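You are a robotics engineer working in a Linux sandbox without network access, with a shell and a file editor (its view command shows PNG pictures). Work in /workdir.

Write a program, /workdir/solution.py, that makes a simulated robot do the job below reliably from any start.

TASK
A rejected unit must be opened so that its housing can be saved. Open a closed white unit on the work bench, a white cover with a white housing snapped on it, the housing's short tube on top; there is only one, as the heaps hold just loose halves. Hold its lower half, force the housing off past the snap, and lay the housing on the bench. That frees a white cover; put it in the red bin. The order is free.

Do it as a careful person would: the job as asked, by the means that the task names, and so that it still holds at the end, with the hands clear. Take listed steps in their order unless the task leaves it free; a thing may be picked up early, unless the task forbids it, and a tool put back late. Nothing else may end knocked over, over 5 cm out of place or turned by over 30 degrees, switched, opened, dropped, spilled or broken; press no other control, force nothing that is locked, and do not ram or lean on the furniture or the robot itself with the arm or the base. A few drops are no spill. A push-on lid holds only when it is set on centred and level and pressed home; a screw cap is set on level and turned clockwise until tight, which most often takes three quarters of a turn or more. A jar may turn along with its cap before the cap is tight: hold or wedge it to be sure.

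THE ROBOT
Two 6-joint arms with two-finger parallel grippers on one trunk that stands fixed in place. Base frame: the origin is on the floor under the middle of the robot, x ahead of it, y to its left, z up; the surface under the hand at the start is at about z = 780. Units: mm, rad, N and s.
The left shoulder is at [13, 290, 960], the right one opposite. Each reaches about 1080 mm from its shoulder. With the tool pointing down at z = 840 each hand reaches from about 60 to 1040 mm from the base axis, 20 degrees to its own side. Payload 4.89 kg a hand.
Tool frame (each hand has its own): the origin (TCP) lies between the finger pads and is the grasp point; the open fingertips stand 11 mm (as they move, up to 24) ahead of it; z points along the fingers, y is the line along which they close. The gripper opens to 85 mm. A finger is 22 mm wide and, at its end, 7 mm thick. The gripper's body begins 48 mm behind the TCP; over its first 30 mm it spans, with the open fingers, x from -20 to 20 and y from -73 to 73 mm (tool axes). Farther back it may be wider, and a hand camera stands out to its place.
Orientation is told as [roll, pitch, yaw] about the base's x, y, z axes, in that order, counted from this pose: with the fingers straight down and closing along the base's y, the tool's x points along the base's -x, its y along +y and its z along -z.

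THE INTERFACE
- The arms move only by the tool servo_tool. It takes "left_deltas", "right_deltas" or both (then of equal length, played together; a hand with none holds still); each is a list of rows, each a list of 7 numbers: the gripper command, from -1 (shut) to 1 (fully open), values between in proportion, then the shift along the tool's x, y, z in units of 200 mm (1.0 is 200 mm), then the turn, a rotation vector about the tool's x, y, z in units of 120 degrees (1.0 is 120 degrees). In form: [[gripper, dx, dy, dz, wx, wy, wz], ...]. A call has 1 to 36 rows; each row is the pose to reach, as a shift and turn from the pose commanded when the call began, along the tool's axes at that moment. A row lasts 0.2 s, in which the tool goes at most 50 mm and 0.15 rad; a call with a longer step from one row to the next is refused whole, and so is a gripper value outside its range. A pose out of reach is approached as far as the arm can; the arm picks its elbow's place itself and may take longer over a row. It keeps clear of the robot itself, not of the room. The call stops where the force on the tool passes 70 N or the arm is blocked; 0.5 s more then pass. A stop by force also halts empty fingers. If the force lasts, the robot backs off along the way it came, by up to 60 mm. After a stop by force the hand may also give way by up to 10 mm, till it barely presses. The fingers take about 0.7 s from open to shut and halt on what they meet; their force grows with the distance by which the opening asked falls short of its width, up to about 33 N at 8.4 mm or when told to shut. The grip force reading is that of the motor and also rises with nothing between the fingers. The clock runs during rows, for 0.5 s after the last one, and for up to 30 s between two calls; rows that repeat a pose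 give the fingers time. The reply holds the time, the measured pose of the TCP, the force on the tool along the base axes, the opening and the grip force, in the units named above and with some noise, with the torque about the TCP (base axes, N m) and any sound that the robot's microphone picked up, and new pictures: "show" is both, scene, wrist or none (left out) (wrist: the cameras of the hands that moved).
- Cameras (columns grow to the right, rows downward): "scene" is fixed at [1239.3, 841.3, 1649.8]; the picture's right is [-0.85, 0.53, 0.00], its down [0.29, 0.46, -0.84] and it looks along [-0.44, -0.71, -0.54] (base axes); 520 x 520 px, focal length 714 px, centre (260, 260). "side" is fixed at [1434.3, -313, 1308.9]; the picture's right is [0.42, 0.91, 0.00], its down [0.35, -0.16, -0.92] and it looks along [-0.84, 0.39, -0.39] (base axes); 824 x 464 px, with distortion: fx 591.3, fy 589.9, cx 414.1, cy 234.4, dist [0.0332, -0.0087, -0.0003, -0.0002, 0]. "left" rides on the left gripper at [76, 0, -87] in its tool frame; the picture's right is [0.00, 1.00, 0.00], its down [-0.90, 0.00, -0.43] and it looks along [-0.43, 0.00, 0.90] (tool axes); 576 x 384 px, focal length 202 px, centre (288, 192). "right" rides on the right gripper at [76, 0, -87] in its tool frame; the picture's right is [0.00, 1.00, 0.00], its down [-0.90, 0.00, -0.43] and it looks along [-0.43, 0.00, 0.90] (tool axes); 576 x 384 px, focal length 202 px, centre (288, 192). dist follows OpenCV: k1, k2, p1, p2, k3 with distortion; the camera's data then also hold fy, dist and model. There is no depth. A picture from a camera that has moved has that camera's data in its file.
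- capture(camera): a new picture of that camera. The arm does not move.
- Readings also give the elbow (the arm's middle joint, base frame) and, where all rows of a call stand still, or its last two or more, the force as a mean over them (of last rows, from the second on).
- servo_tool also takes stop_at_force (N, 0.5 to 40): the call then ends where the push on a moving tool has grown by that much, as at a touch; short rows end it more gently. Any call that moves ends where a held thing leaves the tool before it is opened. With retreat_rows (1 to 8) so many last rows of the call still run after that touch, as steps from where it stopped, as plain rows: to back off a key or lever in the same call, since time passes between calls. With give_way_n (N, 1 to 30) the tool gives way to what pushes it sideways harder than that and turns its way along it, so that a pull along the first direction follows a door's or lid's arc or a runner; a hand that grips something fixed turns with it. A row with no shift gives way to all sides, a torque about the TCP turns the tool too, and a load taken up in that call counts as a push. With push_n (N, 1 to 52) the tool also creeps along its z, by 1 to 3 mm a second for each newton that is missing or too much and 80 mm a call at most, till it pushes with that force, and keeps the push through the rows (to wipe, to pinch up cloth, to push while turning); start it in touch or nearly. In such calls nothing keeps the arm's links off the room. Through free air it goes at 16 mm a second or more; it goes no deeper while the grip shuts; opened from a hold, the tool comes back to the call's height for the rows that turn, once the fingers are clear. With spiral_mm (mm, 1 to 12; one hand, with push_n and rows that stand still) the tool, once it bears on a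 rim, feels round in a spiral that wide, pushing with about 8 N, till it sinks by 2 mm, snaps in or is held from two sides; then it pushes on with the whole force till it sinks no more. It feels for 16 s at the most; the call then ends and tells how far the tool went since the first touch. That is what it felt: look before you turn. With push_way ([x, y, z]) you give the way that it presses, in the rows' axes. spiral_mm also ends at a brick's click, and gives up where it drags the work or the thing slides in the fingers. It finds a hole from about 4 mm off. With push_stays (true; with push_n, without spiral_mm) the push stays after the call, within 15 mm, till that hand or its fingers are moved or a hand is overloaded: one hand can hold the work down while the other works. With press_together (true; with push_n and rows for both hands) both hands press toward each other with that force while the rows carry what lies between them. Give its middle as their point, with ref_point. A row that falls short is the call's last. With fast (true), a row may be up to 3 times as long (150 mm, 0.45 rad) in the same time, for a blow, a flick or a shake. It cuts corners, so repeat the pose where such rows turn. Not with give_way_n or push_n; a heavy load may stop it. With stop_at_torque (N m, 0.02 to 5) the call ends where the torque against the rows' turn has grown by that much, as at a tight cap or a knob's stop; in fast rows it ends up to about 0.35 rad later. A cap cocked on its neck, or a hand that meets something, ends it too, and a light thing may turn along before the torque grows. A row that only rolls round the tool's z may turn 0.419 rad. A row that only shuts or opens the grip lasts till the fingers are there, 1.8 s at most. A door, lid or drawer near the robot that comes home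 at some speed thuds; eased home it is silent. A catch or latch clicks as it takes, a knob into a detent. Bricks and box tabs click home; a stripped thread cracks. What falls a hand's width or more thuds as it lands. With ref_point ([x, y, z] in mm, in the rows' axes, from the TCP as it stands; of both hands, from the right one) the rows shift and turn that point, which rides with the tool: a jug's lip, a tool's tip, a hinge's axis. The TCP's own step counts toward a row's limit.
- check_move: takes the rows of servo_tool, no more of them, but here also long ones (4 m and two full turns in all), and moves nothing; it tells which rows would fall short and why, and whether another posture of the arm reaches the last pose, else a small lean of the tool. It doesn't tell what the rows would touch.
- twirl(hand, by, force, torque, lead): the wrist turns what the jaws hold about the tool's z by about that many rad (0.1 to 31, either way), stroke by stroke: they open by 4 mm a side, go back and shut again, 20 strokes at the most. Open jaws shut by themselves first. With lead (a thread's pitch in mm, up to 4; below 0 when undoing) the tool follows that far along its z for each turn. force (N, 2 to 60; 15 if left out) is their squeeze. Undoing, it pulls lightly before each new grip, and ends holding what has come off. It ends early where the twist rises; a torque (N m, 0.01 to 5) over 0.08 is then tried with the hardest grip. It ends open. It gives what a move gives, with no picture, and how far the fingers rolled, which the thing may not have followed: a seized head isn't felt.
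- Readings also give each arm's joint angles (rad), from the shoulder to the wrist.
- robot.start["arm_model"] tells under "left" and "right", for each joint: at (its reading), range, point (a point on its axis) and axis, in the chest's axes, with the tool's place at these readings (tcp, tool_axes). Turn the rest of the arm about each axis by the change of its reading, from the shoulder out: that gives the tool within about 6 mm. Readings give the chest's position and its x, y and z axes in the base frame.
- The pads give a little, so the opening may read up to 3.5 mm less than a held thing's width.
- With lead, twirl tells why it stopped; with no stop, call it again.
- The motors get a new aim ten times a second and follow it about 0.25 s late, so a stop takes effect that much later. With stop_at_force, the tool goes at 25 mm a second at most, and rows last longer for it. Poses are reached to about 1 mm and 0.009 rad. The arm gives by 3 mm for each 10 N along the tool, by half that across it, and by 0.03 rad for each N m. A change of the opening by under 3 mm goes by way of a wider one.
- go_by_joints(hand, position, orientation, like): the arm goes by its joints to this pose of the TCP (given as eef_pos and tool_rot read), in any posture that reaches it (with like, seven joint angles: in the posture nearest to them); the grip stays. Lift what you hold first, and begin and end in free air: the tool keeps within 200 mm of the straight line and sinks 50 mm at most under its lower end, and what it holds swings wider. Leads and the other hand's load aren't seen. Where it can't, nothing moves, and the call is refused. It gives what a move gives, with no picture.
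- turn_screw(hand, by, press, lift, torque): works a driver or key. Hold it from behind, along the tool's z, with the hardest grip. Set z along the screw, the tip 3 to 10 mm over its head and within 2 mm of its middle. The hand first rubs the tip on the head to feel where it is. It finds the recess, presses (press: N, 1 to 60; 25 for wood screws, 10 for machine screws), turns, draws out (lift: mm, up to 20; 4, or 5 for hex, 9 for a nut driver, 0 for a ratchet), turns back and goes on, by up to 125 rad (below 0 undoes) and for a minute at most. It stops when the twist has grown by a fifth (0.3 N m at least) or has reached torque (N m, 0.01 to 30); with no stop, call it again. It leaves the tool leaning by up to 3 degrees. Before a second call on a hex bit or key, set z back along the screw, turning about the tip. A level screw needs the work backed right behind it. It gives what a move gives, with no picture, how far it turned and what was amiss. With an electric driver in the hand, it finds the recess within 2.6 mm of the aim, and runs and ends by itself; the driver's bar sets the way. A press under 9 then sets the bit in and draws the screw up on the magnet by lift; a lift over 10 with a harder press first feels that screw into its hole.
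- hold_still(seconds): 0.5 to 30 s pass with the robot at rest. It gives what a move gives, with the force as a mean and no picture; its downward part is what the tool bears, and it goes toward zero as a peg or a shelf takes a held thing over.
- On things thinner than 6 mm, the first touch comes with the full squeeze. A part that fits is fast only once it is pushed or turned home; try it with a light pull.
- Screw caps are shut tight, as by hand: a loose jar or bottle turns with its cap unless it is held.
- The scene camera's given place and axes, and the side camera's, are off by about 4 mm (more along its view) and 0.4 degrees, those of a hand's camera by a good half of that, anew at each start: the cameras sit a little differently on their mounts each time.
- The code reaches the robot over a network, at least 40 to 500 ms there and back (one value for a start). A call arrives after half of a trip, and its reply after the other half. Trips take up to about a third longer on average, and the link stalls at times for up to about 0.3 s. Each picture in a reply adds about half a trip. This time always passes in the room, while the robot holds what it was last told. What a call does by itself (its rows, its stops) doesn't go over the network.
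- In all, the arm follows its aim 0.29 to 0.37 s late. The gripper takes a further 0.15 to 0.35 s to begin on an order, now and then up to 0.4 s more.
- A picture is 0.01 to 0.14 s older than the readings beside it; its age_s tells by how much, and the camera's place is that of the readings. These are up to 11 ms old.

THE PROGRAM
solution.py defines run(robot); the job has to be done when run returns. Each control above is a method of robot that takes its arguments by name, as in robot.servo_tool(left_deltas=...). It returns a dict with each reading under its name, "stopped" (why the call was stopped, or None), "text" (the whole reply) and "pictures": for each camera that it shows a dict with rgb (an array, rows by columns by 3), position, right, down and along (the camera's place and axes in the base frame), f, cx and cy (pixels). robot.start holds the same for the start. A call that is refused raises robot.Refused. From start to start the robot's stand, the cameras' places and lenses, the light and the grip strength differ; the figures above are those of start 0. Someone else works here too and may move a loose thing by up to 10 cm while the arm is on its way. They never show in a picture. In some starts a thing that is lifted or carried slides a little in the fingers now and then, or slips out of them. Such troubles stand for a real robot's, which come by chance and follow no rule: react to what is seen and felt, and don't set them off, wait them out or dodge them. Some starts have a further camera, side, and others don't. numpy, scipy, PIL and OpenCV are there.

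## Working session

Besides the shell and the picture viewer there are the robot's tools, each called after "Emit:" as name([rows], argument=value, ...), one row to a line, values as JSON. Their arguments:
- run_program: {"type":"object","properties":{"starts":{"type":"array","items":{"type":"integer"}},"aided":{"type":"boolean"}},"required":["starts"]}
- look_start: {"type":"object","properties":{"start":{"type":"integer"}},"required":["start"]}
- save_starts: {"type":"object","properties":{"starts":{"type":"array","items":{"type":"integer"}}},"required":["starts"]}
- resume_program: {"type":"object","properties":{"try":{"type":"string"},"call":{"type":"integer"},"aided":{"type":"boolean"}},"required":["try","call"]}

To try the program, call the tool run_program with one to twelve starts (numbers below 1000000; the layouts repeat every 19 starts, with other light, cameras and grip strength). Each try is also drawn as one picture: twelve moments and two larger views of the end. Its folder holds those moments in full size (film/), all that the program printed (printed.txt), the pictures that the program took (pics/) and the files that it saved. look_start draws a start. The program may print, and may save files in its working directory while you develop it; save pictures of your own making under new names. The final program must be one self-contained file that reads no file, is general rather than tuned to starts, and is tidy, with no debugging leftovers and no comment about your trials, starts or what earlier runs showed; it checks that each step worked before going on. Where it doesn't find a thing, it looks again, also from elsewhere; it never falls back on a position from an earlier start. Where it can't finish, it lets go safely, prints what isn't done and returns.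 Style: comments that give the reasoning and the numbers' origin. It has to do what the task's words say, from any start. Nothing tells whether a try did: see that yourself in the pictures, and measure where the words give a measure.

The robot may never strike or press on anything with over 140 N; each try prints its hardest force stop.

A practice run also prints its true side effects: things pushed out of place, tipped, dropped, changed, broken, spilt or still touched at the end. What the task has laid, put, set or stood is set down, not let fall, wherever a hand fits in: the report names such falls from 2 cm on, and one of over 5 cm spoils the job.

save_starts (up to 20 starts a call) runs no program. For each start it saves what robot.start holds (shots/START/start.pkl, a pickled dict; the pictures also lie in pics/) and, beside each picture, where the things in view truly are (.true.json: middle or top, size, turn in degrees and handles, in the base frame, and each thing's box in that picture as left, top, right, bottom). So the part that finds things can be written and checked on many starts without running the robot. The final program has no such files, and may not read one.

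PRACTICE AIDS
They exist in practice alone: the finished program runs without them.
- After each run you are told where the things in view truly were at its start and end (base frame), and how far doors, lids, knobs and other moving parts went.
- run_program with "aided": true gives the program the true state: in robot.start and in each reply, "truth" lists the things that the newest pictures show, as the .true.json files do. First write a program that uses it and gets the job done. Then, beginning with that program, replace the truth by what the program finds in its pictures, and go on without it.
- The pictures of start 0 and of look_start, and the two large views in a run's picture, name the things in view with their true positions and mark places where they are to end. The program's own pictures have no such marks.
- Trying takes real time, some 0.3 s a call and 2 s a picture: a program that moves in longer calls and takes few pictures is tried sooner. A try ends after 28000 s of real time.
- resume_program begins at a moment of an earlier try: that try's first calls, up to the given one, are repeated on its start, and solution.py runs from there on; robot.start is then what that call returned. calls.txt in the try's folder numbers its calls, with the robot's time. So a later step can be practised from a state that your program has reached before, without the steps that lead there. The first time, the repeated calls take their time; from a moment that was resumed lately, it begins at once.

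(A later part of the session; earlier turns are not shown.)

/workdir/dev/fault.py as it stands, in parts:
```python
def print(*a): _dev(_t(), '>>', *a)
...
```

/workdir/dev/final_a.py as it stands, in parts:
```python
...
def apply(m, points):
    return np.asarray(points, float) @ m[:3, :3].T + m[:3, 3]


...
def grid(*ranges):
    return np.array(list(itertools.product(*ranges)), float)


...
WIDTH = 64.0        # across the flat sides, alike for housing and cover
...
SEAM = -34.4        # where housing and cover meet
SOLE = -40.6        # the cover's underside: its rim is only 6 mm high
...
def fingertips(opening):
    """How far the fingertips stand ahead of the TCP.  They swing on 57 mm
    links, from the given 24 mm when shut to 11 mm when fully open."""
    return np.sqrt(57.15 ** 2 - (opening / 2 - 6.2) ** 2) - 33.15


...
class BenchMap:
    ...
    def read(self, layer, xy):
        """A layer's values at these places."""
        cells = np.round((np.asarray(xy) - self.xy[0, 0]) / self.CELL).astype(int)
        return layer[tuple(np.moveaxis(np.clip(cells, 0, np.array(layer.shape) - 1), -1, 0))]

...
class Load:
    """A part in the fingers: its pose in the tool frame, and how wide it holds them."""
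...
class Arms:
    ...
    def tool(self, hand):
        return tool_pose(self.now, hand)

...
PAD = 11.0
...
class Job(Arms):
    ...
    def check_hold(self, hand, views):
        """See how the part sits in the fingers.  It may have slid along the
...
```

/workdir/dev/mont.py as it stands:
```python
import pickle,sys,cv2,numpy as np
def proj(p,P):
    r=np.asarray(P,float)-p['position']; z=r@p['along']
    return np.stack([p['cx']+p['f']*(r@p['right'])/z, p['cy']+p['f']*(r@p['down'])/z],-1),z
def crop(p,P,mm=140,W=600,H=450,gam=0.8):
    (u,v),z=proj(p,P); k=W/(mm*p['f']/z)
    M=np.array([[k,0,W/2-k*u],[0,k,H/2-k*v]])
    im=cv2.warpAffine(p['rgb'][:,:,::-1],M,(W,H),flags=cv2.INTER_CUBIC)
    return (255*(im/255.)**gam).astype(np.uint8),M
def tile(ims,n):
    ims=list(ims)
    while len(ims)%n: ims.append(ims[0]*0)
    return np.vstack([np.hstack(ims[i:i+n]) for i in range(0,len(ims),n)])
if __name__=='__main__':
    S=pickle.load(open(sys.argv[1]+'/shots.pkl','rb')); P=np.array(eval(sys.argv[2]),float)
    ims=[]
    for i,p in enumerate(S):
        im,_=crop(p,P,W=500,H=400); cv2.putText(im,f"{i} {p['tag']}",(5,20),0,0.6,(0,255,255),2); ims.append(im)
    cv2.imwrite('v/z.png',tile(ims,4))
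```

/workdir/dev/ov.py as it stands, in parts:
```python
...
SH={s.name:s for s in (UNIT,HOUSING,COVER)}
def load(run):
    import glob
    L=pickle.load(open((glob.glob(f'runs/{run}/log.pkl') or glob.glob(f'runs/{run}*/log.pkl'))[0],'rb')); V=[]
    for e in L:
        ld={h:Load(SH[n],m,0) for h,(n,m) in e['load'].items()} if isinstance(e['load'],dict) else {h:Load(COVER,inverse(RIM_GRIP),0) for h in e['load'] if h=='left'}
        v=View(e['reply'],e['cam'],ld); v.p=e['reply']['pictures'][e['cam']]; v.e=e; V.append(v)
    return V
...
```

Emit:
run_program(starts=[31,32,33,34,35,36,37,38,39,40,41,42])

```text
start 31: the program ran to its end; ended at 291 s after 185 calls; force stops 0; side effects: plastic cover was let fall 4 cm into its place; picture: runs/031_start31/film.png
truly, at the start (base frame, mm): plastic cover middle [591.0, -157.0, 789.0], turned -89.0 degrees; reject bin middle [900.0, 115.0, 842.0], turned -90.0 degrees; spray bottle trigger middle [770.0, -354.0, 1005.0], turned to -0.0 degrees (shut 0.0, open 20.0); plastic housing middle [595.0, -147.0, 814.0], turned -89.0 degrees
truly, at the end (base frame, mm): plastic cover middle [971.0, 128.0, 793.0], turned -89.0 degrees; reject bin middle [900.0, 115.0, 842.0], turned -90.0 degrees; plastic housing middle [512.0, -111.0, 797.0], turned -90.0 degrees; spray bottle trigger middle [770.0, -354.0, 1005.0], turned to -0.0 degrees (shut 0.0, open 20.0); spray bottle middle [770.0, -390.0, 915.0], turned -90.0 degrees
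truly, parts that move: spray bottle trigger turns from 0 (shut) to 20 (open) degrees: -0 at the start, -0 to -0 on the way, -0 at the end; ink pad lid turns from 180 (shut) to 0 (open) degrees: -0 at the start, -0 to -0 on the way, -0 at the end; top bench drawer unit drawer slides from 0 (shut) to 455 (open) mm: 0 at the start, 0 to 0 on the way, 0 at the end
Setback: the unit slipped out of the right hand
Setback: the unit slipped out of the right hand
Setback: the unit sits badly in the fingers; taking it afresh
Setback: the snap didn't give
Setback: the cover slipped out of the left hand
Setback: stopped in row 1 (left hand): the held thing left the tool; the commanded pose is now the measured one
Done: housing on the bench, cover in the red bin.

start 32: the program ran to its end; ended at 124 s after 82 calls; force stops 0; side effects: none; picture: runs/031_start32/film.png
truly, at the start (base frame, mm): plastic cover middle [541.0, -157.0, 789.0], turned -89.0 degrees; reject bin middle [850.0, 115.0, 842.0], turned -90.0 degrees; spray bottle trigger middle [720.0, -353.0, 1005.0], turned to -0.0 degrees (shut 0.0, open 20.0); plastic cover middle [755.0, 367.0, 805.0], turned -71.0 degrees; plastic cover middle [831.0, 435.0, 854.0], turned 115.0 degrees; plastic cover middle [800.0, 366.0, 809.0], turned -25.0 degrees; plastic cover middle [774.0, 431.0, 802.0], turned -127.0 degrees; plastic cover middle [805.0, 425.0, 794.0], turned 153.0 degrees; black pawl middle [836.0, 283.0, 786.0], turned -158.0 degrees; plastic cover middle [881.0, 428.0, 836.0], turned 129.0 degrees; plastic cover middle [838.0, 384.0, 790.0], turned -180.0 degrees; black pawl middle [829.0, 257.0, 782.0], turned -14.0 degrees; black pawl middle [835.0, 271.0, 784.0],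 turned -79.0 degrees; black pawl middle [844.0, 259.0, 786.0], turned -135.0 degrees; black pawl middle [851.0, 280.0, 786.0], turned 66.0 degrees; plastic cover middle [865.0, 458.0, 825.0], turned -12.0 degrees
truly, at the end (base frame, mm): plastic cover middle [874.0, 110.0, 794.0], turned 81.0 degrees; reject bin middle [850.0, 115.0, 842.0], turned -90.0 degrees; spray bottle trigger middle [720.0, -353.0, 1005.0], turned to -0.0 degrees (shut 0.0, open 20.0); plastic housing middle [527.0, -111.0, 797.0], turned -92.0 degrees; spray bottle middle [720.0, -390.0, 915.0], turned -90.0 degrees
truly, parts that move: spray bottle trigger turns from 0 (shut) to 20 (open) degrees: -0 at the start, -0 to -0 on the way, -0 at the end; ink pad lid turns from 180 (shut) to 0 (open) degrees: -0 at the start, -0 to -0 on the way, -0 at the end
Done: housing on the bench, cover in the red bin.

start 33: the program ran to its end; ended at 114 s after 73 calls; force stops 0; side effects: none; picture: runs/031_start33/film.png
truly, at the start (base frame, mm): plastic cover middle [591.0, -157.0, 789.0], turned -89.0 degrees; reject bin middle [900.0, 115.0, 842.0], turned -90.0 degrees; spray bottle trigger middle [770.0, -354.0, 1005.0], turned to -0.0 degrees (shut 0.0, open 20.0); plastic housing middle [595.0, -147.0, 814.0], turned -89.0 degrees; spray bottle middle [770.0, -390.0, 915.0], turned -90.0 degrees
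truly, at the end (base frame, mm): plastic cover middle [919.0, 108.0, 794.0], turned 82.0 degrees; reject bin middle [900.0, 115.0, 842.0], turned -90.0 degrees; spray bottle trigger middle [770.0, -354.0, 1005.0], turned to -0.0 degrees (shut 0.0, open 20.0); plastic housing middle [576.0, -110.0, 797.0], turned -89.0 degrees; spray bottle middle [770.0, -390.0, 915.0], turned -90.0 degrees
truly, parts that move: spray bottle trigger turns from 0 (shut) to 20 (open) degrees: -0 at the start, -0 to -0 on the way, -0 at the end; ink pad lid turns from 180 (shut) to 0 (open) degrees: -0 at the start, -0 to -0 on the way, -0 at the end
Done: housing on the bench, cover in the red bin.

start 34: the program ran to its end; ended at 277 s after 156 calls; force stops 0; side effects: none; picture: runs/031_start34/film.png
truly, at the start (base frame, mm): plastic cover middle [541.0, -157.0, 789.0], turned -89.0 degrees; reject bin middle [850.0, 115.0, 842.0], turned -90.0 degrees; spray bottle trigger middle [720.0, -353.0, 1005.0], turned to -0.0 degrees (shut 0.0, open 20.0); plastic housing middle [545.0, -147.0, 814.0], turned -89.0 degrees; spray bottle middle [720.0, -390.0, 915.0], turned -90.0 degrees; ink pad middle [729.0, -250.0, 784.0], turned -90.0 degrees; lot card middle [735.0, -105.0, 781.0], turned -87.0 degrees; empty tape core middle [680.0, 0.0, 785.0], turned -90.0 degrees
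truly, at the end (base frame, mm): plastic cover middle [866.0, 102.0, 794.0], turned 82.0 degrees; reject bin middle [850.0, 115.0, 842.0], turned -90.0 degrees; spray bottle trigger middle [720.0, -353.0, 1005.0], turned to -0.0 degrees (shut 0.0, open 20.0); plastic housing middle [526.0, -112.0, 797.0], turned -91.0 degrees; spray bottle middle [720.0, -390.0, 915.0], turned -90.0 degrees
truly, parts that move: spray bottle trigger turns from 0 (shut) to 20 (open) degrees: -0 at the start, -0 to -0 on the way, -0 at the end; ink pad lid turns from 180 (shut) to 0 (open) degrees: -0 at the start, -0 to -0 on the way, -0 at the end
Setback: the cover slipped out of the left hand
Setback: there was no room to take the cover; it has been slid into the open
Setback: the cover slipped out of the left hand
Setback: the cover slipped out of the left hand
Done: housing on the bench, cover in the red bin.

start 35: the program ran to its end; ended at 117 s after 73 calls; force stops 0; side effects: none; picture: runs/031_start35/film.png
truly, at the start (base frame, mm): plastic cover middle [541.0, -157.0, 789.0], turned -89.0 degrees; reject bin middle [850.0, 115.0, 842.0], turned -90.0 degrees; spray bottle trigger middle [720.0, -353.0, 1005.0], turned to -0.0 degrees (shut 0.0, open 20.0); spray bottle middle [720.0, -390.0, 915.0], turned -90.0 degrees; plastic housing middle [545.0, -147.0, 814.0], turned -89.0 degrees; ink pad middle [729.0, -250.0, 784.0], turned -90.0 degrees; plastic cover middle [755.0, 367.0, 805.0], turned -71.0 degrees; empty tape core middle [680.0, 0.0, 785.0], turned -90.0 degrees
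truly, at the end (base frame, mm): plastic cover middle [875.0, 112.0, 794.0], turned 82.0 degrees; reject bin middle [850.0, 115.0, 842.0], turned -90.0 degrees; spray bottle trigger middle [720.0, -353.0, 1005.0], turned to -0.0 degrees (shut 0.0, open 20.0); plastic housing middle [502.0, -116.0, 797.0], turned -90.0 degrees; spray bottle middle [720.0, -390.0, 915.0], turned -90.0 degrees
truly, parts that move: spray bottle trigger turns from 0 (shut) to 20 (open) degrees: -0 at the start, -0 to -0 on the way, -0 at the end; ink pad lid turns from 180 (shut) to 0 (open) degrees: -0 at the start, -0 to -0 on the way, -0 at the end
Done: housing on the bench, cover in the red bin.

start 36: the program ran to its end; ended at 260 s after 131 calls; force stops 0; side effects: none; picture: runs/031_start36/film.png
truly, at the start (base frame, mm): plastic cover middle [541.0, -157.0, 789.0], turned -89.0 degrees; reject bin middle [850.0, 115.0, 842.0], turned -90.0 degrees; spray bottle trigger middle [720.0, -353.0, 1005.0], turned to -0.0 degrees (shut 0.0, open 20.0); plastic housing middle [545.0, -147.0, 814.0], turned -89.0 degrees; spray bottle middle [720.0, -390.0, 915.0], turned -90.0 degrees
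truly, at the end (base frame, mm): plastic cover middle [869.0, 137.0, 793.0], turned -85.0 degrees; reject bin middle [850.0, 115.0, 842.0], turned -90.0 degrees; spray bottle trigger middle [720.0, -353.0, 1005.0], turned to -0.0 degrees (shut 0.0, open 20.0); plastic housing middle [527.0, -110.0, 797.0], turned -90.0 degrees; spray bottle middle [720.0, -390.0, 915.0], turned -90.0 degrees
truly, parts that move: spray bottle trigger turns from 0 (shut) to 20 (open) degrees: -0 at the start, -0 to -0 on the way, -0 at the end; ink pad lid turns from 180 (shut) to 0 (open) degrees: -0 at the start, -0 to -0 on the way, -0 at the end
Setback: the cover slipped out of the left hand
Setback: the cover slipped out of the left hand
Done: housing on the bench, cover in the red bin.

start 37: the program ran to its end; ended at 135 s after 78 calls; force stops 0; side effects: none; picture: runs/031_start37/film.png
truly, at the start (base frame, mm): plastic cover middle [541.0, -157.0, 789.0], turned -89.0 degrees; reject bin middle [850.0, 115.0, 842.0], turned -90.0 degrees; spray bottle trigger middle [720.0, -353.0, 1005.0], turned to -0.0 degrees (shut 0.0, open 20.0); plastic housing middle [545.0, -147.0, 814.0], turned -89.0 degrees; spray bottle middle [720.0, -390.0, 915.0], turned -90.0 degrees; ink pad middle [729.0, -250.0, 784.0], turned -90.0 degrees
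truly, at the end (base frame, mm): plastic cover middle [860.0, 115.0, 794.0], turned 81.0 degrees; reject bin middle [850.0, 115.0, 842.0], turned -90.0 degrees; spray bottle trigger middle [720.0, -353.0, 1005.0], turned to -0.0 degrees (shut 0.0, open 20.0); plastic housing middle [528.0, -111.0, 797.0], turned -84.0 degrees; spray bottle middle [720.0, -390.0, 915.0], turned -90.0 degrees
truly, parts that move: spray bottle trigger turns from 0 (shut) to 20 (open) degrees: -0 at the start, -0 to -0 on the way, -0 at the end; ink pad lid turns from 180 (shut) to 0 (open) degrees: -0 at the start, -0 to -0 on the way, -0 at the end
Done: housing on the bench, cover in the red bin.

start 38: the program ran to its end; ended at 160 s after 76 calls; force stops 0; side effects: none; picture: runs/031_start38/film.png
truly, at the start (base frame, mm): plastic cover middle [641.0, -157.0, 789.0], turned -89.0 degrees; reject bin middle [950.0, 115.0, 842.0], turned -90.0 degrees; spray bottle trigger middle [820.0, -354.0, 1005.0], turned to -0.0 degrees (shut 0.0, open 20.0); plastic housing middle [645.0, -147.0, 814.0], turned -89.0 degrees; spray bottle middle [820.0, -390.0, 915.0], turned -90.0 degrees
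truly, at the end (base frame, mm): plastic cover middle [983.0, 107.0, 794.0], turned 93.0 degrees; reject bin middle [950.0, 115.0, 842.0], turned -90.0 degrees; plastic housing middle [624.0, -111.0, 797.0], turned -89.0 degrees; spray bottle trigger middle [820.0, -354.0, 1005.0], turned to -0.0 degrees (shut 0.0, open 20.0)
truly, parts that move: spray bottle trigger turns from 0 (shut) to 20 (open) degrees: -0 at the start, -0 to -0 on the way, -0 at the end; ink pad lid turns from 180 (shut) to 0 (open) degrees: -0 at the start, -0 to -0 on the way, -0 at the end; top bench drawer unit drawer slides from 0 (shut) to 455 (open) mm: 0 at the start, 0 to 0 on the way, 0 at the end
Done: housing on the bench, cover in the red bin.

start 39: the program ran to its end; ended at 137 s after 78 calls; force stops 0; side effects: none; picture: runs/031_start39/film.png
truly, at the start (base frame, mm): plastic cover middle [591.0, -157.0, 789.0], turned -89.0 degrees; reject bin middle [900.0, 115.0, 842.0], turned -90.0 degrees; spray bottle trigger middle [770.0, -353.0, 1005.0], turned to -0.0 degrees (shut 0.0, open 20.0); plastic housing middle [595.0, -147.0, 814.0], turned -89.0 degrees; spray bottle middle [770.0, -390.0, 915.0], turned -90.0 degrees
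truly, at the end (base frame, mm): plastic cover middle [923.0, 113.0, 794.0], turned 81.0 degrees; reject bin middle [900.0, 115.0, 842.0], turned -90.0 degrees; spray bottle trigger middle [770.0, -353.0, 1005.0], turned to -0.0 degrees (shut 0.0, open 20.0); plastic housing middle [579.0, -112.0, 797.0], turned -90.0 degrees; spray bottle middle [770.0, -390.0, 915.0], turned -90.0 degrees
truly, parts that move: spray bottle trigger turns from 0 (shut) to 20 (open) degrees: -0 at the start, -0 to -0 on the way, -0 at the end; ink pad lid turns from 180 (shut) to 0 (open) degrees: -0 at the start, -0 to -0 on the way, -0 at the end
Done: housing on the bench, cover in the red bin.

start 40: the program ran to its end; ended at 134 s after 73 calls; force stops 0; side effects: none; picture: runs/031_start40/film.png
truly, at the start (base frame, mm): plastic cover middle [541.0, -157.0, 789.0], turned -89.0 degrees; reject bin middle [850.0, 115.0, 842.0], turned -90.0 degrees; spray bottle trigger middle [720.0, -353.0, 1005.0], turned to -0.0 degrees (shut 0.0, open 20.0); plastic housing middle [545.0, -147.0, 814.0], turned -89.0 degrees; spray bottle middle [720.0, -390.0, 915.0], turned -90.0 degrees; ink pad middle [729.0, -250.0, 784.0], turned -90.0 degrees
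truly, at the end (base frame, mm): plastic cover middle [878.0, 110.0, 794.0], turned 85.0 degrees; reject bin middle [850.0, 115.0, 842.0], turned -90.0 degrees; spray bottle trigger middle [720.0, -353.0, 1005.0], turned to -0.0 degrees (shut 0.0, open 20.0); plastic housing middle [526.0, -111.0, 797.0], turned -90.0 degrees; spray bottle middle [720.0, -390.0, 915.0], turned -90.0 degrees
truly, parts that move: spray bottle trigger turns from 0 (shut) to 20 (open) degrees: -0 at the start, -0 to -0 on the way, -0 at the end; ink pad lid turns from 180 (shut) to 0 (open) degrees: -0 at the start, -0 to -0 on the way, -0 at the end
Done: housing on the bench, cover in the red bin.

start 41: the program ran to its end; ended at 127 s after 78 calls; force stops 0; side effects: none; picture: runs/031_start41/film.png
truly, at the start (base frame, mm): plastic cover middle [641.0, -157.0, 789.0], turned -89.0 degrees; reject bin middle [950.0, 115.0, 842.0], turned -90.0 degrees; spray bottle trigger middle [820.0, -353.0, 1005.0], turned to -0.0 degrees (shut 0.0, open 20.0); plastic housing middle [645.0, -147.0, 814.0], turned -89.0 degrees
truly, at the end (base frame, mm): plastic cover middle [985.0, 116.0, 794.0], turned 84.0 degrees; reject bin middle [950.0, 115.0, 842.0], turned -90.0 degrees; plastic housing middle [629.0, -114.0, 797.0], turned -89.0 degrees; spray bottle trigger middle [820.0, -353.0, 1005.0], turned to -0.0 degrees (shut 0.0, open 20.0)
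truly, parts that move: spray bottle trigger turns from 0 (shut) to 20 (open) degrees: -0 at the start, -0 to -0 on the way, -0 at the end; ink pad lid turns from 180 (shut) to 0 (open) degrees: -0 at the start, -0 to -0 on the way, -0 at the end
Done: housing on the bench, cover in the red bin.

start 42: the program ran to its end; ended at 160 s after 93 calls; force stops 0; side effects: none; picture: runs/031_start42/film.png
truly, at the start (base frame, mm): plastic cover middle [591.0, -157.0, 789.0], turned -89.0 degrees; reject bin middle [900.0, 115.0, 842.0], turned -90.0 degrees; spray bottle trigger middle [770.0, -353.0, 1005.0], turned to -0.0 degrees (shut 0.0, open 20.0); plastic housing middle [595.0, -147.0, 814.0], turned -89.0 degrees; spray bottle middle [770.0, -390.0, 915.0], turned -90.0 degrees
truly, at the end (base frame, mm): plastic cover middle [925.0, 110.0, 794.0], turned 81.0 degrees; reject bin middle [900.0, 115.0, 842.0], turned -90.0 degrees; plastic housing middle [532.0, -113.0, 797.0], turned -89.0 degrees; spray bottle trigger middle [770.0, -353.0, 1005.0], turned to -0.0 degrees (shut 0.0, open 20.0); spray bottle middle [770.0, -390.0, 915.0], turned -90.0 degrees
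truly, parts that move: spray bottle trigger turns from 0 (shut) to 20 (open) degrees: -0 at the start, -0 to -0 on the way, -0 at the end; ink pad lid turns from 180 (shut) to 0 (open) degrees: -0 at the start, -0 to -0 on the way, -0 at the end; top bench drawer unit drawer slides from 0 (shut) to 455 (open) mm: 0 at the start, 0 to 0 on the way, 0 at the end
Setback: the unit slipped out of the right hand
Done: housing on the bench, cover in the red bin.
```

```bash
cd /workdir; tail -42 runs/031_start31/calls.txt | tr '\n' ';'; ls runs/031_start31/pics | tail -14 | tr '\n' ' '; ls runs/031_start31/film
```

```text
144 236.0 s servo_tool;145 236.1 s capture;146 236.2 s capture;147 241.4 s servo_tool;148 241.5 s check_move;149 245.3 s servo_tool;150 245.3 s capture;151 248.3 s check_move;152 249.8 s servo_tool;153 252.4 s servo_tool;154 253.4 s servo_tool;155 254.5 s servo_tool;156 256.7 s servo_tool;157 258.1 s servo_tool;158 258.2 s check_move;159 259.6 s servo_tool;160 260.5 s check_move;161 262.7 s servo_tool;162 262.8 s capture;163 264.4 s check_move;164 265.5 s servo_tool;165 268.7 s servo_tool;166 268.8 s capture;167 270.4 s servo_tool;168 273.4 s servo_tool;169 275.7 s servo_tool;170 275.7 s check_move;171 277.2 s servo_tool;172 277.9 s servo_tool;173 277.9 s check_move;174 279.6 s servo_tool;175 281.6 s servo_tool;176 281.7 s check_move;177 283.7 s servo_tool;178 283.8 s capture;179 284.2 s check_move;180 285.5 s servo_tool;181 285.5 s capture;182 286.0 s check_move;183 287.2 s servo_tool;184 287.3 s capture;185 291.4 s servo_tool;175_right.json 175_right.png 180_left.json 180_left.png 193_left.json 193_left.png 198_left.json 198_left.png 211_left.json 211_left.png 214_left.json 214_left.png 217_left.json 217_left.png 00_0s.png
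01_23s.png
02_42s.png
03_60s.png
04_81s.png
05_98s.png
06_127s.png
07_153s.png
08_180s.png
09_215s.png
10_254s.png
11_291s.png
```

View /workdir/runs/031_start31/film.png

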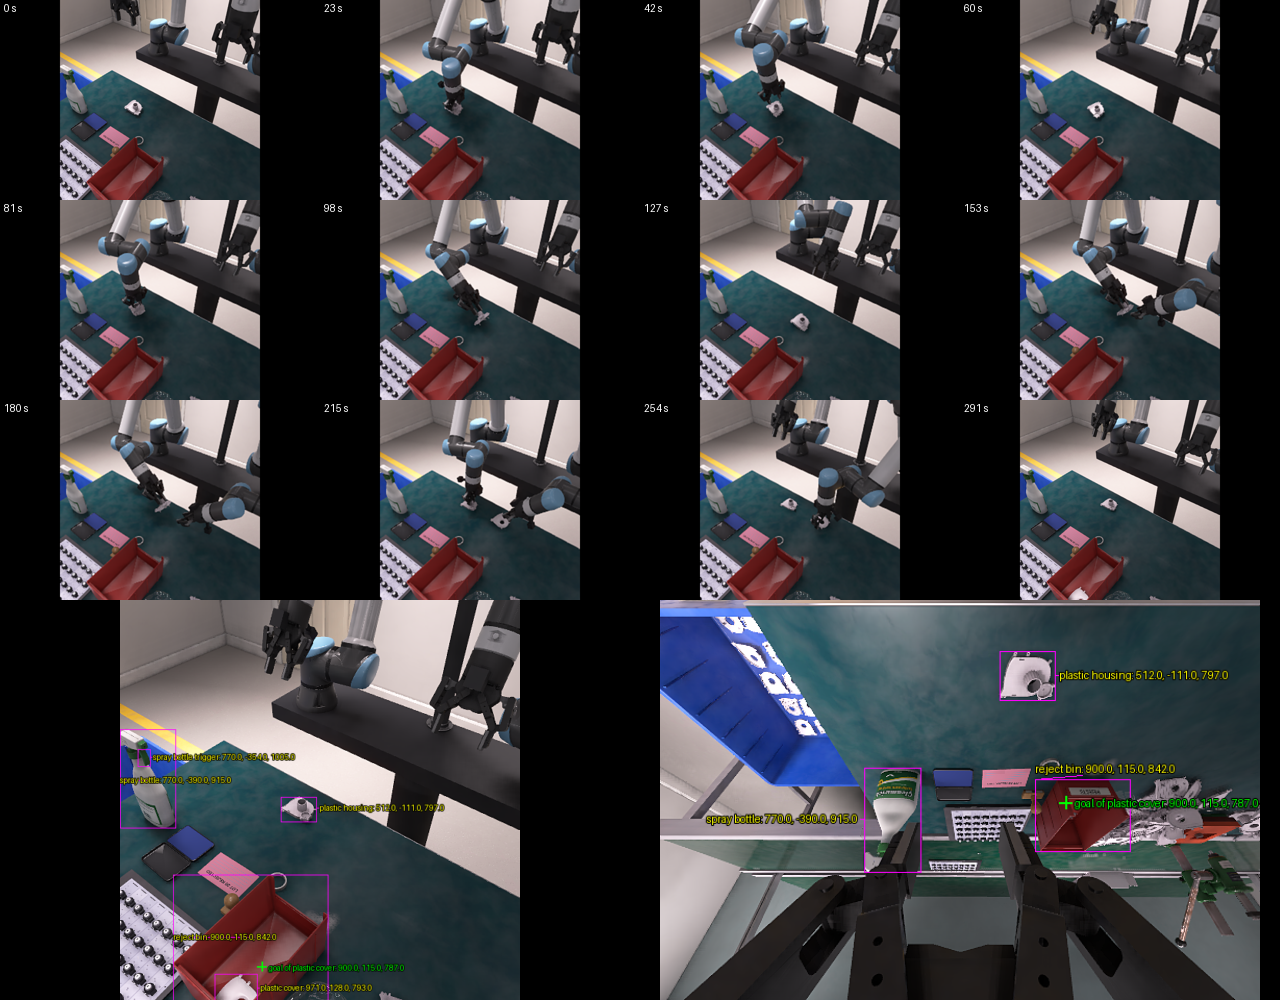

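```bash
cd /workdir; python - <<'EOF'
import cv2,numpy as np,json
ims=[]
for n in ('180_left','193_left','198_left','211_left'):
    im=cv2.imread(f'runs/031_start31/pics/{n}.png'); im=(255*(im/255.)**0.75).astype(np.uint8)
    j=json.load(open(f'runs/031_start31/pics/{n}.json')); print(n,{k:j[k] for k in j if k in('position','along')})
    cv2.putText(im,n,(5,20),0,0.6,(0,255,255),2); ims.append(im)
cv2.imwrite('v/z.png',np.vstack([np.hstack(ims[:2]),np.hstack(ims[2:])]))
EOF
```

```text
180_left {'position': [528.1, 173.8, 1012.5], 'along': [-0.0599, -0.4311, -0.9003]}
193_left {'position': [640.6, 177.8, 994.5], 'along': [0.3456, -0.1745, -0.922]}
198_left {'position': [865.1, 176.6, 996.3], 'along': [0.3318, -0.1817, -0.9257]}
211_left {'position': [695.0, 121.0, 1062.7], 'along': [0.453, -0.4306, -0.7806]}
```

View /workdir/v/z.png

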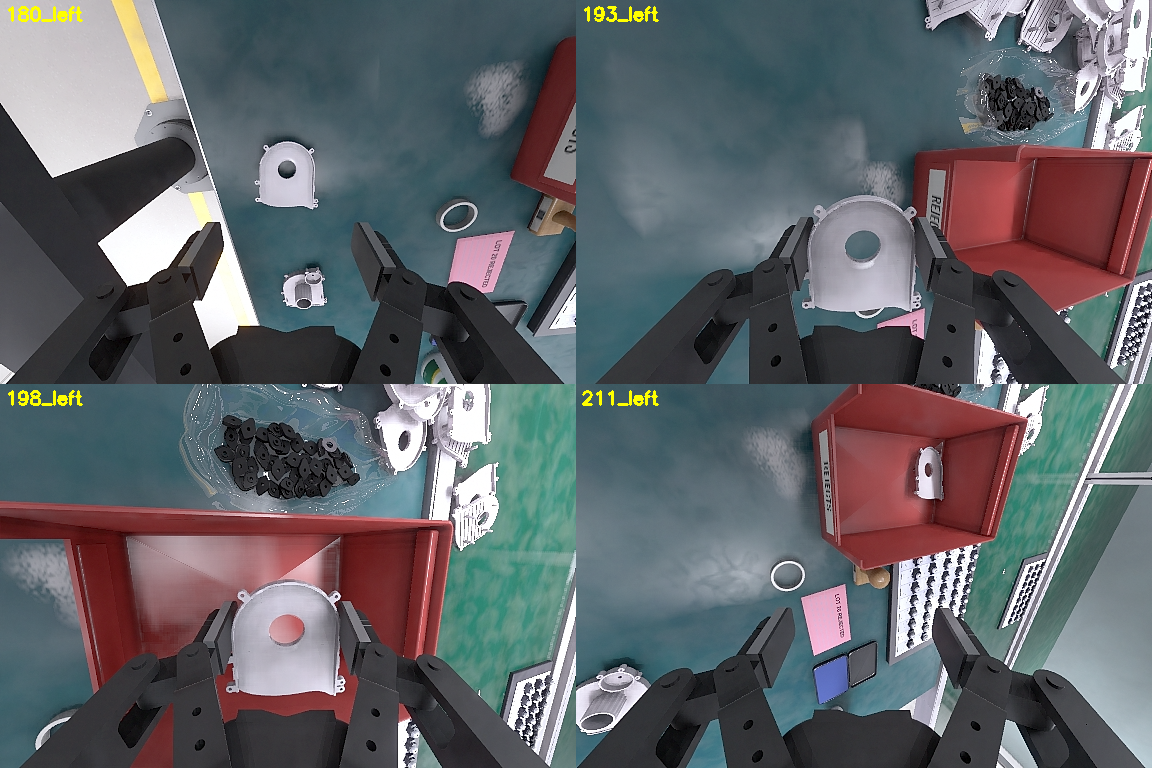

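```bash
cd /workdir; cat > dev/t24.py <<'EOF'
import sys,glob,re; sys.path.insert(0,'dev')
from ov import *
from multiprocessing import Pool
def depth(in_hand):
    out=[]
    for s in (-1,1):
        p=apply(in_hand,grid([s*32],range(-35,1),np.linspace(SOLE,SEAM,7)))
        p=p[np.abs(p[:,0])<PAD+1]
        out.append(fingertips(WIDTH)-p[:,2].min() if len(p) else -99)
    return np.array(out)
class J(Job):
    def __init__(s,v): s.now=v.e['reply']; s.load={h:Load(SH[n],m,64) for h,(n,m) in v.e['load'].items()}
def one(d):
    txt=open(d+'/dev.txt').read().split('\n'); out=[]
    V=load(d[5:]+'/../'+d[5:])
    for k,v in enumerate(V):
        if v.camera!='left' or not isinstance(v.e['load'],dict) or v.e['load'].get('left',[0])[0]!='cover': continue
        j=J(v); 
        if j.tool('left')[2,3]>1050: continue
        before=depth(j.load['left'].in_hand); ok=j.check_hold('left',[v]); after=depth(j.load['left'].in_hand)
        t=v.e['reply']['time_s']; nxt='?'
        for l in txt:
            m=re.match(r' *([\d.]+) (lost|DROP|lower_onto left \w+ [-\d.]+)',l)
            if m and float(m.group(1))>t: nxt='%s +%.0fs'%(m.group(2),float(m.group(1))-t); break
        flats=abs(j.load['left'].in_hand[2,2])>0.6
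        out.append((d[5:],k,'flats' if flats else 'rim','gate' if v.e['fits'] else 'entry',ok,before,after,nxt,v.e['reply']['left_opening']))
    return out
if __name__=='__main__':
    ds=[d for d in sorted(glob.glob('runs/01[3-9]_*')+glob.glob('runs/02*')) if glob.glob(d+'/log.pkl')]
    with Pool(4) as p: R=sum(p.map(one,ds),[])
    pickle.dump(R,open('/tmp/R.pkl','wb'))
    for g in ('rim','flats'):
        for w in ('gate','entry'):
            a=np.array([r[6].mean() for r in R if r[2]==g and r[3]==w and r[4]]); print(g,w,len(a),np.percentile(a,[0,5,25,50,75,100]))
    for r in R:
        if r[7].startswith('lost') or r[6].mean()<4 or (r[3]=='entry' and r[5].mean()-r[6].mean()>3): print(*r)
EOF
time python dev/t24.py
```

```text
rim gate 48 [-0.46  2.95  4.98  6.24  7.61 13.2 ]
rim entry 29 [ 1.21  3.18  4.73  6.52  7.74 11.53]
flats gate 53 [-42.22   4.03   9.81  11.31  15.14  27.11]
flats entry 19 [-99.   -52.41  11.74  14.68  19.53  21.23]
013_start10 8 rim gate True [8.16 8.  ] [5.42 5.29] lost +6s 63.9
013_start11 11 flats gate True [22.5  15.09] [11.73 19.82] lost +7s 63.6
017_start24 9 rim entry True [6.05 5.43] [3.92 1.73] lower_onto left True -2.2 +9s 63.9
017_start26 8 rim gate True [8.7  8.59] [ 0.38 -0.09] lower_onto left True -7.5 +15s 64.2
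017_start26 9 rim entry True [ 0.38 -0.09] [1.47 0.94] lower_onto left True -7.5 +9s 64.2
017_start29 8 rim gate True [8.43 8.69] [6.67 6.92] lost +6s 63.9
020_start2 7 rim gate True [8.74 9.01] [3.6  4.19] DROP +4s 63.9
021_start9 54 flats gate True [20.58 14.45] [16.43  4.86] lost +8s 62.5
022_start1 10 rim gate True [8.21 8.  ] [6.91 9.09] lost +8s 64.1
022_start2 10 rim gate True [8.06 8.39] [1.82 3.06] lost +6s 64.0
022_start3 15 rim gate True [8.88 8.6 ] [5.58 5.02] lost +11s 64.2
022_start3 16 rim entry True [5.58 5.02] [4.63 4.81] lost +4s 64.2
023_start1 9 rim gate True [7.44 7.33] [7.03 9.4 ] lost +12s 63.9
023_start1 10 rim entry True [7.03 9.4 ] [7.74 7.53] lost +3s 63.9
023_start2 11 rim gate True [9.1  9.07] [3.71 4.18] lower_onto left True -3.4 +17s 63.8
023_start2 12 rim entry True [3.71 4.18] [3.32 4.07] lower_onto left True -3.4 +10s 63.8
023_start3 10 rim gate True [11.27 11.22] [8.14 8.42] lost +6s 64.5
023_start5 8 rim gate True [8.57 8.56] [7.38 7.64] lost +24s 64.2
023_start5 10 rim gate True [7.38 7.64] [7.53 7.4 ] lost +17s 64.2
023_start5 11 rim entry True [7.53 7.4 ] [5.09 5.62] lost +9s 64.2
023_start6 11 rim gate True [13.5  13.49] [9.41 9.85] lost +8s 64.1
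023_start8 14 flats gate True [20.9  13.52] [9.53 6.88] lost +6s 63.7
023_start8 21 flats gate True [20.9  13.18] [ 9.02 13.48] lost +6s 64.1
026_start15 16 flats gate True [20.78 12.51] [-99.    14.57] lower_onto left True 0.4 +16s 63.4
026_start15 17 flats entry True [-99.    14.57] [-99.     4.54] lower_onto left True 0.4 +10s 63.4
027_start5 52 flats gate True [20.51 13.28] [14.49  8.53] lost +15s 63.7
027_start5 53 flats entry True [14.49  8.53] [22.47  6.88] lost +7s 62.6
028_start10 11 flats gate True [21.15 13.56] [20.7  10.81] lost +5s 63.2
028_start5 14 rim gate True [8.37 8.18] [6.98 6.25] lost +6s 63.9
029_start102 8 rim gate True [7.55 7.36] [-0.83 -0.09] DROP +6s 64.0
029_start30 28 flats gate True [20.86 14.52] [-99.    17.77] lost +9s 63.5
029_start30 29 flats entry True [-99.    17.77] [-99 -99] lost +3s 63.5
real	1m27.298s
user	2m30.933s
sys	0m15.196s
```

Emit:
run_program(starts=[43,44,45,46,47,48,49,50,51,52,53,54])

```text
start 43: the program ran to its end; ended at 129 s after 76 calls; force stops 0; side effects: none; picture: runs/032_start43/film.png
truly, at the start (base frame, mm): plastic cover middle [541.0, -157.0, 789.0], turned -89.0 degrees; reject bin middle [850.0, 115.0, 842.0], turned -90.0 degrees; spray bottle trigger middle [720.0, -353.0, 1005.0], turned to -0.0 degrees (shut 0.0, open 20.0); plastic cover middle [755.0, 367.0, 805.0], turned -71.0 degrees; spray bottle middle [720.0, -390.0, 915.0], turned -90.0 degrees; plastic cover middle [800.0, 366.0, 809.0], turned -25.0 degrees; plastic housing middle [545.0, -147.0, 814.0], turned -89.0 degrees; plastic cover middle [831.0, 435.0, 854.0], turned 115.0 degrees; plastic cover middle [774.0, 431.0, 802.0], turned -127.0 degrees; empty tape core middle [680.0, 0.0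, 785.0], turned -90.0 degrees; black pawl middle [829.0, 257.0, 782.0], turned -14.0 degrees; black pawl middle [836.0, 283.0, 786.0], turned -158.0 degrees; black pawl middle [835.0, 271.0, 784.0], turned -79.0 degrees; black pawl middle [844.0, 259.0, 786.0], turned -135.0 degrees
truly, at the end (base frame, mm): plastic cover middle [878.0, 111.0, 794.0], turned 81.0 degrees; reject bin middle [850.0, 115.0, 842.0], turned -90.0 degrees; spray bottle trigger middle [720.0, -353.0, 1005.0], turned to -0.0 degrees (shut 0.0, open 20.0); plastic housing middle [527.0, -116.0, 797.0], turned -88.0 degrees; spray bottle middle [720.0, -390.0, 915.0], turned -90.0 degrees
truly, parts that move: spray bottle trigger turns from 0 (shut) to 20 (open) degrees: -0 at the start, -0 to -0 on the way, -0 at the end; ink pad lid turns from 180 (shut) to 0 (open) degrees: -0 at the start, -0 to -0 on the way, -0 at the end
Done: housing on the bench, cover in the red bin.

start 44: the program ran to its end; ended at 121 s after 76 calls; force stops 0; side effects: none; picture: runs/032_start44/film.png
truly, at the start (base frame, mm): plastic cover middle [641.0, -157.0, 789.0], turned -89.0 degrees; reject bin middle [950.0, 115.0, 842.0], turned -90.0 degrees; spray bottle trigger middle [820.0, -353.0, 1005.0], turned to -0.0 degrees (shut 0.0, open 20.0); plastic housing middle [645.0, -147.0, 814.0], turned -89.0 degrees
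truly, at the end (base frame, mm): plastic cover middle [974.0, 110.0, 794.0], turned 80.0 degrees; reject bin middle [950.0, 115.0, 842.0], turned -90.0 degrees; plastic housing middle [629.0, -109.0, 797.0], turned -90.0 degrees; spray bottle trigger middle [820.0, -353.0, 1005.0], turned to -0.0 degrees (shut 0.0, open 20.0)
truly, parts that move: spray bottle trigger turns from 0 (shut) to 20 (open) degrees: -0 at the start, -0 to -0 on the way, -0 at the end; ink pad lid turns from 180 (shut) to 0 (open) degrees: -0 at the start, -0 to -0 on the way, -0 at the end
Done: housing on the bench, cover in the red bin.

start 45: the program ran to its end; ended at 118 s after 77 calls; force stops 0; side effects: none; picture: runs/032_start45/film.png
truly, at the start (base frame, mm): plastic cover middle [591.0, -157.0, 789.0], turned -89.0 degrees; reject bin middle [900.0, 115.0, 842.0], turned -90.0 degrees; spray bottle trigger middle [770.0, -353.0, 1005.0], turned to -0.0 degrees (shut 0.0, open 20.0); plastic housing middle [595.0, -147.0, 814.0], turned -89.0 degrees; spray bottle middle [770.0, -390.0, 915.0], turned -90.0 degrees; empty tape core middle [730.0, 0.0, 785.0], turned -90.0 degrees
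truly, at the end (base frame, mm): plastic cover middle [928.0, 116.0, 794.0], turned 82.0 degrees; reject bin middle [900.0, 115.0, 842.0], turned -90.0 degrees; spray bottle trigger middle [770.0, -353.0, 1005.0], turned to -0.0 degrees (shut 0.0, open 20.0); plastic housing middle [576.0, -114.0, 797.0], turned -90.0 degrees; spray bottle middle [770.0, -390.0, 915.0], turned -90.0 degrees
truly, parts that move: spray bottle trigger turns from 0 (shut) to 20 (open) degrees: -0 at the start, -0 to -0 on the way, -0 at the end; ink pad lid turns from 180 (shut) to 0 (open) degrees: -0 at the start, -0 to -0 on the way, -0 at the end; top bench drawer unit drawer slides from 0 (shut) to 455 (open) mm: 0 at the start, 0 to 0 on the way, 0 at the end
Done: housing on the bench, cover in the red bin.

start 46: the program ran to its end; ended at 108 s after 71 calls; force stops 0; side effects: belt cover was dropped, not set down; plastic cover was let fall 9 cm into its place; picture: runs/032_start46/film.png
truly, at the start (base frame, mm): plastic cover middle [541.0, -157.0, 789.0], turned -89.0 degrees; reject bin middle [850.0, 115.0, 842.0], turned -90.0 degrees; spray bottle trigger middle [720.0, -353.0, 1005.0], turned to -0.0 degrees (shut 0.0, open 20.0); plastic housing middle [545.0, -147.0, 814.0], turned -89.0 degrees; spray bottle middle [720.0, -390.0, 915.0], turned -90.0 degrees; ink pad middle [729.0, -250.0, 784.0], turned -90.0 degrees
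truly, at the end (base frame, mm): plastic cover middle [835.0, 115.0, 793.0], turned 116.0 degrees; reject bin middle [850.0, 115.0, 842.0], turned -90.0 degrees; spray bottle trigger middle [720.0, -353.0, 1005.0], turned to -0.0 degrees (shut 0.0, open 20.0); plastic housing middle [531.0, -110.0, 797.0], turned -91.0 degrees; spray bottle middle [720.0, -390.0, 915.0], turned -90.0 degrees
truly, parts that move: spray bottle trigger turns from 0 (shut) to 20 (open) degrees: -0 at the start, -0 to -0 on the way, -0 at the end; ink pad lid turns from 180 (shut) to 0 (open) degrees: -0 at the start, -0 to -0 on the way, -0 at the end
Setback: the cover slipped out of the left hand
Done: housing on the bench, cover in the red bin.

start 47: the program ran to its end; ended at 279 s after 133 calls; force stops 0; side effects: none; picture: runs/032_start47/film.png
truly, at the start (base frame, mm): plastic cover middle [641.0, -157.0, 789.0], turned -89.0 degrees; reject bin middle [950.0, 115.0, 842.0], turned -90.0 degrees; spray bottle trigger middle [820.0, -354.0, 1005.0], turned to -0.0 degrees (shut 0.0, open 20.0); plastic housing middle [645.0, -147.0, 814.0], turned -89.0 degrees
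truly, at the end (base frame, mm): plastic cover middle [949.0, 97.0, 793.0], turned 92.0 degrees; reject bin middle [950.0, 115.0, 842.0], turned -90.0 degrees; plastic housing middle [608.0, -115.0, 797.0], turned -90.0 degrees; spray bottle trigger middle [820.0, -354.0, 1005.0], turned to -0.0 degrees (shut 0.0, open 20.0)
truly, parts that move: spray bottle trigger turns from 0 (shut) to 20 (open) degrees: -0 at the start, -0 to -0 on the way, -0 at the end; ink pad lid turns from 180 (shut) to 0 (open) degrees: -0 at the start, -0 to -0 on the way, -0 at the end; top bench drawer unit drawer slides from 0 (shut) to 455 (open) mm: 0 at the start, 0 to 0 on the way, 0 at the end
Setback: the unit sits badly in the fingers; taking it afresh
Setback: the cover slipped out of the left hand
Done: housing on the bench, cover in the red bin.

start 48: the program ran to its end; ended at 182 s after 89 calls; force stops 0; side effects: none; picture: runs/032_start48/film.png
truly, at the start (base frame, mm): plastic cover middle [591.0, -157.0, 789.0], turned -89.0 degrees; reject bin middle [900.0, 115.0, 842.0], turned -90.0 degrees; spray bottle trigger middle [770.0, -354.0, 1005.0], turned to -0.0 degrees (shut 0.0, open 20.0); plastic housing middle [595.0, -147.0, 814.0], turned -89.0 degrees; empty tape core middle [730.0, 0.0, 785.0], turned -90.0 degrees
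truly, at the end (base frame, mm): plastic cover middle [929.0, 109.0, 794.0], turned 82.0 degrees; reject bin middle [900.0, 115.0, 842.0], turned -90.0 degrees; spray bottle trigger middle [770.0, -354.0, 1005.0], turned to -0.0 degrees (shut 0.0, open 20.0); plastic housing middle [565.0, -114.0, 797.0], turned -91.0 degrees; spray bottle middle [770.0, -390.0, 915.0], turned -90.0 degrees
truly, parts that move: spray bottle trigger turns from 0 (shut) to 20 (open) degrees: -0 at the start, -0 to -0 on the way, -0 at the end; ink pad lid turns from 180 (shut) to 0 (open) degrees: -0 at the start, -0 to -0 on the way, -0 at the end; top bench drawer unit drawer slides from 0 (shut) to 455 (open) mm: 0 at the start, 0 to 0 on the way, 0 at the end
Setback: stopped in row 1 (right hand): the held thing left the tool; the commanded pose is now the measured one
Done: housing on the bench, cover in the red bin.

start 49: the program ran to its end; ended at 153 s after 92 calls; force stops 0; side effects: none; picture: runs/032_start49/film.png
truly, at the start (base frame, mm): plastic cover middle [541.0, -157.0, 789.0], turned -89.0 degrees; reject bin middle [850.0, 115.0, 842.0], turned -90.0 degrees; spray bottle trigger middle [720.0, -353.0, 1005.0], turned to -0.0 degrees (shut 0.0, open 20.0); plastic housing middle [545.0, -147.0, 814.0], turned -89.0 degrees; spray bottle middle [720.0, -390.0, 915.0], turned -90.0 degrees; ink pad middle [729.0, -250.0, 784.0], turned -90.0 degrees; lot card middle [735.0, -105.0, 781.0], turned -87.0 degrees
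truly, at the end (base frame, mm): plastic cover middle [847.0, 131.0, 793.0], turned -86.0 degrees; reject bin middle [850.0, 115.0, 842.0], turned -90.0 degrees; spray bottle trigger middle [720.0, -353.0, 1005.0], turned to -0.0 degrees (shut 0.0, open 20.0); plastic housing middle [529.0, -112.0, 797.0], turned -98.0 degrees; spray bottle middle [720.0, -390.0, 915.0], turned -90.0 degrees
truly, parts that move: spray bottle trigger turns from 0 (shut) to 20 (open) degrees: -0 at the start, -0 to -0 on the way, -0 at the end; ink pad lid turns from 180 (shut) to 0 (open) degrees: -0 at the start, -0 to -0 on the way, -0 at the end; top bench drawer unit drawer slides from 0 (shut) to 455 (open) mm: 0 at the start, 0 to 0 on the way, 0 at the end
Setback: the cover slipped out of the left hand
Done: housing on the bench, cover in the red bin.

start 50: the program ran to its end; ended at 183 s after 133 calls; force stops 0; side effects: reject bin was pushed out of place; picture: runs/032_start50/film.png
truly, at the start (base frame, mm): plastic cover middle [591.0, -157.0, 789.0], turned -89.0 degrees; reject bin middle [900.0, 115.0, 842.0], turned -90.0 degrees; spray bottle trigger middle [770.0, -354.0, 1005.0], turned to -0.0 degrees (shut 0.0, open 20.0); plastic housing middle [595.0, -147.0, 814.0], turned -89.0 degrees; empty tape core middle [730.0, 0.0, 785.0], turned -90.0 degrees
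truly, at the end (base frame, mm): plastic cover middle [1037.0, 71.0, 794.0], turned -88.0 degrees; reject bin middle [1028.0, 100.0, 842.0], turned -87.0 degrees; spray bottle trigger middle [770.0, -354.0, 1005.0], turned to -0.0 degrees (shut 0.0, open 20.0); plastic housing middle [578.0, -114.0, 797.0], turned -89.0 degrees; spray bottle middle [770.0, -390.0, 915.0], turned -90.0 degrees
truly, parts that move: spray bottle trigger turns from 0 (shut) to 20 (open) degrees: -0 at the start, -0 to -0 on the way, -0 at the end; ink pad lid turns from 180 (shut) to 0 (open) degrees: -0 at the start, -0 to -0 on the way, -0 at the end; top bench drawer unit drawer slides from 0 (shut) to 455 (open) mm: 0 at the start, 0 to 0 on the way, 0 at the end
Setback: the bin has been moved
Setback: the bin has been moved
Done: housing on the bench, cover in the red bin.

start 51: the program ran to its end; ended at 124 s after 74 calls; force stops 0; side effects: none; picture: runs/032_start51/film.png
truly, at the start (base frame, mm): plastic cover middle [541.0, -157.0, 789.0], turned -89.0 degrees; reject bin middle [850.0, 115.0, 842.0], turned -90.0 degrees; spray bottle trigger middle [720.0, -353.0, 1005.0], turned to -0.0 degrees (shut 0.0, open 20.0); spray bottle middle [720.0, -390.0, 915.0], turned -90.0 degrees; plastic housing middle [545.0, -147.0, 814.0], turned -89.0 degrees; ink pad middle [729.0, -250.0, 784.0], turned -90.0 degrees; ink pad lid middle [803.0, -250.0, 783.0], turned to -0.0 degrees (shut 180.0, open 0.0)
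truly, at the end (base frame, mm): plastic cover middle [875.0, 110.0, 794.0], turned 83.0 degrees; reject bin middle [850.0, 115.0, 842.0], turned -90.0 degrees; spray bottle trigger middle [720.0, -353.0, 1005.0], turned to -0.0 degrees (shut 0.0, open 20.0); plastic housing middle [527.0, -111.0, 797.0], turned -90.0 degrees; spray bottle middle [720.0, -390.0, 915.0], turned -90.0 degrees
truly, parts that move: spray bottle trigger turns from 0 (shut) to 20 (open) degrees: -0 at the start, -0 to -0 on the way, -0 at the end; ink pad lid turns from 180 (shut) to 0 (open) degrees: -0 at the start, -0 to -0 on the way, -0 at the end
Done: housing on the bench, cover in the red bin.

start 52: the program ran to its end; ended at 126 s after 76 calls; force stops 0; side effects: none; picture: runs/032_start52/film.png
truly, at the start (base frame, mm): plastic cover middle [591.0, -157.0, 789.0], turned -89.0 degrees; reject bin middle [900.0, 115.0, 842.0], turned -90.0 degrees; spray bottle trigger middle [770.0, -354.0, 1005.0], turned to -0.0 degrees (shut 0.0, open 20.0); spray bottle middle [770.0, -390.0, 915.0], turned -90.0 degrees; plastic housing middle [595.0, -147.0, 814.0], turned -89.0 degrees; ink pad middle [779.0, -250.0, 784.0], turned -90.0 degrees; ink pad lid middle [853.0, -250.0, 783.0], turned to -0.0 degrees (shut 180.0, open 0.0); lot card middle [785.0, -105.0, 781.0], turned -87.0 degrees
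truly, at the end (base frame, mm): plastic cover middle [929.0, 111.0, 794.0], turned 86.0 degrees; reject bin middle [900.0, 115.0, 842.0], turned -90.0 degrees; spray bottle trigger middle [770.0, -354.0, 1005.0], turned to -0.0 degrees (shut 0.0, open 20.0); plastic housing middle [578.0, -108.0, 797.0], turned -90.0 degrees; spray bottle middle [770.0, -390.0, 915.0], turned -90.0 degrees
truly, parts that move: spray bottle trigger turns from 0 (shut) to 20 (open) degrees: -0 at the start, -0 to -0 on the way, -0 at the end; ink pad lid turns from 180 (shut) to 0 (open) degrees: -0 at the start, -0 to -0 on the way, -0 at the end
Done: housing on the bench, cover in the red bin.

start 53: the program ran to its end; ended at 121 s after 73 calls; force stops 0; side effects: none; picture: runs/032_start53/film.png
truly, at the start (base frame, mm): plastic cover middle [541.0, -157.0, 789.0], turned -89.0 degrees; reject bin middle [850.0, 115.0, 842.0], turned -90.0 degrees; spray bottle trigger middle [720.0, -353.0, 1005.0], turned to -0.0 degrees (shut 0.0, open 20.0); plastic housing middle [545.0, -147.0, 814.0], turned -89.0 degrees; spray bottle middle [720.0, -390.0, 915.0], turned -90.0 degrees
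truly, at the end (base frame, mm): plastic cover middle [780.0, 136.0, 793.0], turned 18.0 degrees; reject bin middle [850.0, 115.0, 842.0], turned -90.0 degrees; spray bottle trigger middle [720.0, -353.0, 1005.0], turned to -0.0 degrees (shut 0.0, open 20.0); plastic housing middle [527.0, -112.0, 797.0], turned -90.0 degrees; spray bottle middle [720.0, -390.0, 915.0], turned -90.0 degrees
truly, parts that move: spray bottle trigger turns from 0 (shut) to 20 (open) degrees: -0 at the start, -0 to -0 on the way, -0 at the end; ink pad lid turns from 180 (shut) to 0 (open) degrees: -0 at the start, -0 to -0 on the way, -0 at the end
Setback: the cover slipped out of the left hand
Done: housing on the bench, cover in the red bin.

start 54: the program ran to its end; ended at 149 s after 95 calls; force stops 0; side effects: none; picture: runs/032_start54/film.png
truly, at the start (base frame, mm): plastic cover middle [541.0, -157.0, 789.0], turned -89.0 degrees; reject bin middle [850.0, 115.0, 842.0], turned -90.0 degrees; spray bottle trigger middle [720.0, -353.0, 1005.0], turned to -0.0 degrees (shut 0.0, open 20.0); plastic housing middle [545.0, -147.0, 814.0], turned -89.0 degrees; spray bottle middle [720.0, -390.0, 915.0], turned -90.0 degrees
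truly, at the end (base frame, mm): plastic cover middle [795.0, 88.0, 794.0], turned 76.0 degrees; reject bin middle [850.0, 115.0, 842.0], turned -90.0 degrees; spray bottle trigger middle [720.0, -353.0, 1005.0], turned to -0.0 degrees (shut 0.0, open 20.0); plastic housing middle [514.0, -113.0, 797.0], turned -90.0 degrees; spray bottle middle [720.0, -390.0, 915.0], turned -90.0 degrees
truly, parts that move: spray bottle trigger turns from 0 (shut) to 20 (open) degrees: -0 at the start, -0 to -0 on the way, -0 at the end; ink pad lid turns from 180 (shut) to 0 (open) degrees: -0 at the start, -0 to -0 on the way, -0 at the end
Setback: stopped in row 1 (right hand): the held thing left the tool; the commanded pose is now the measured one
Setback: the cover slipped out of the left hand
Done: housing on the bench, cover in the red bin.
```

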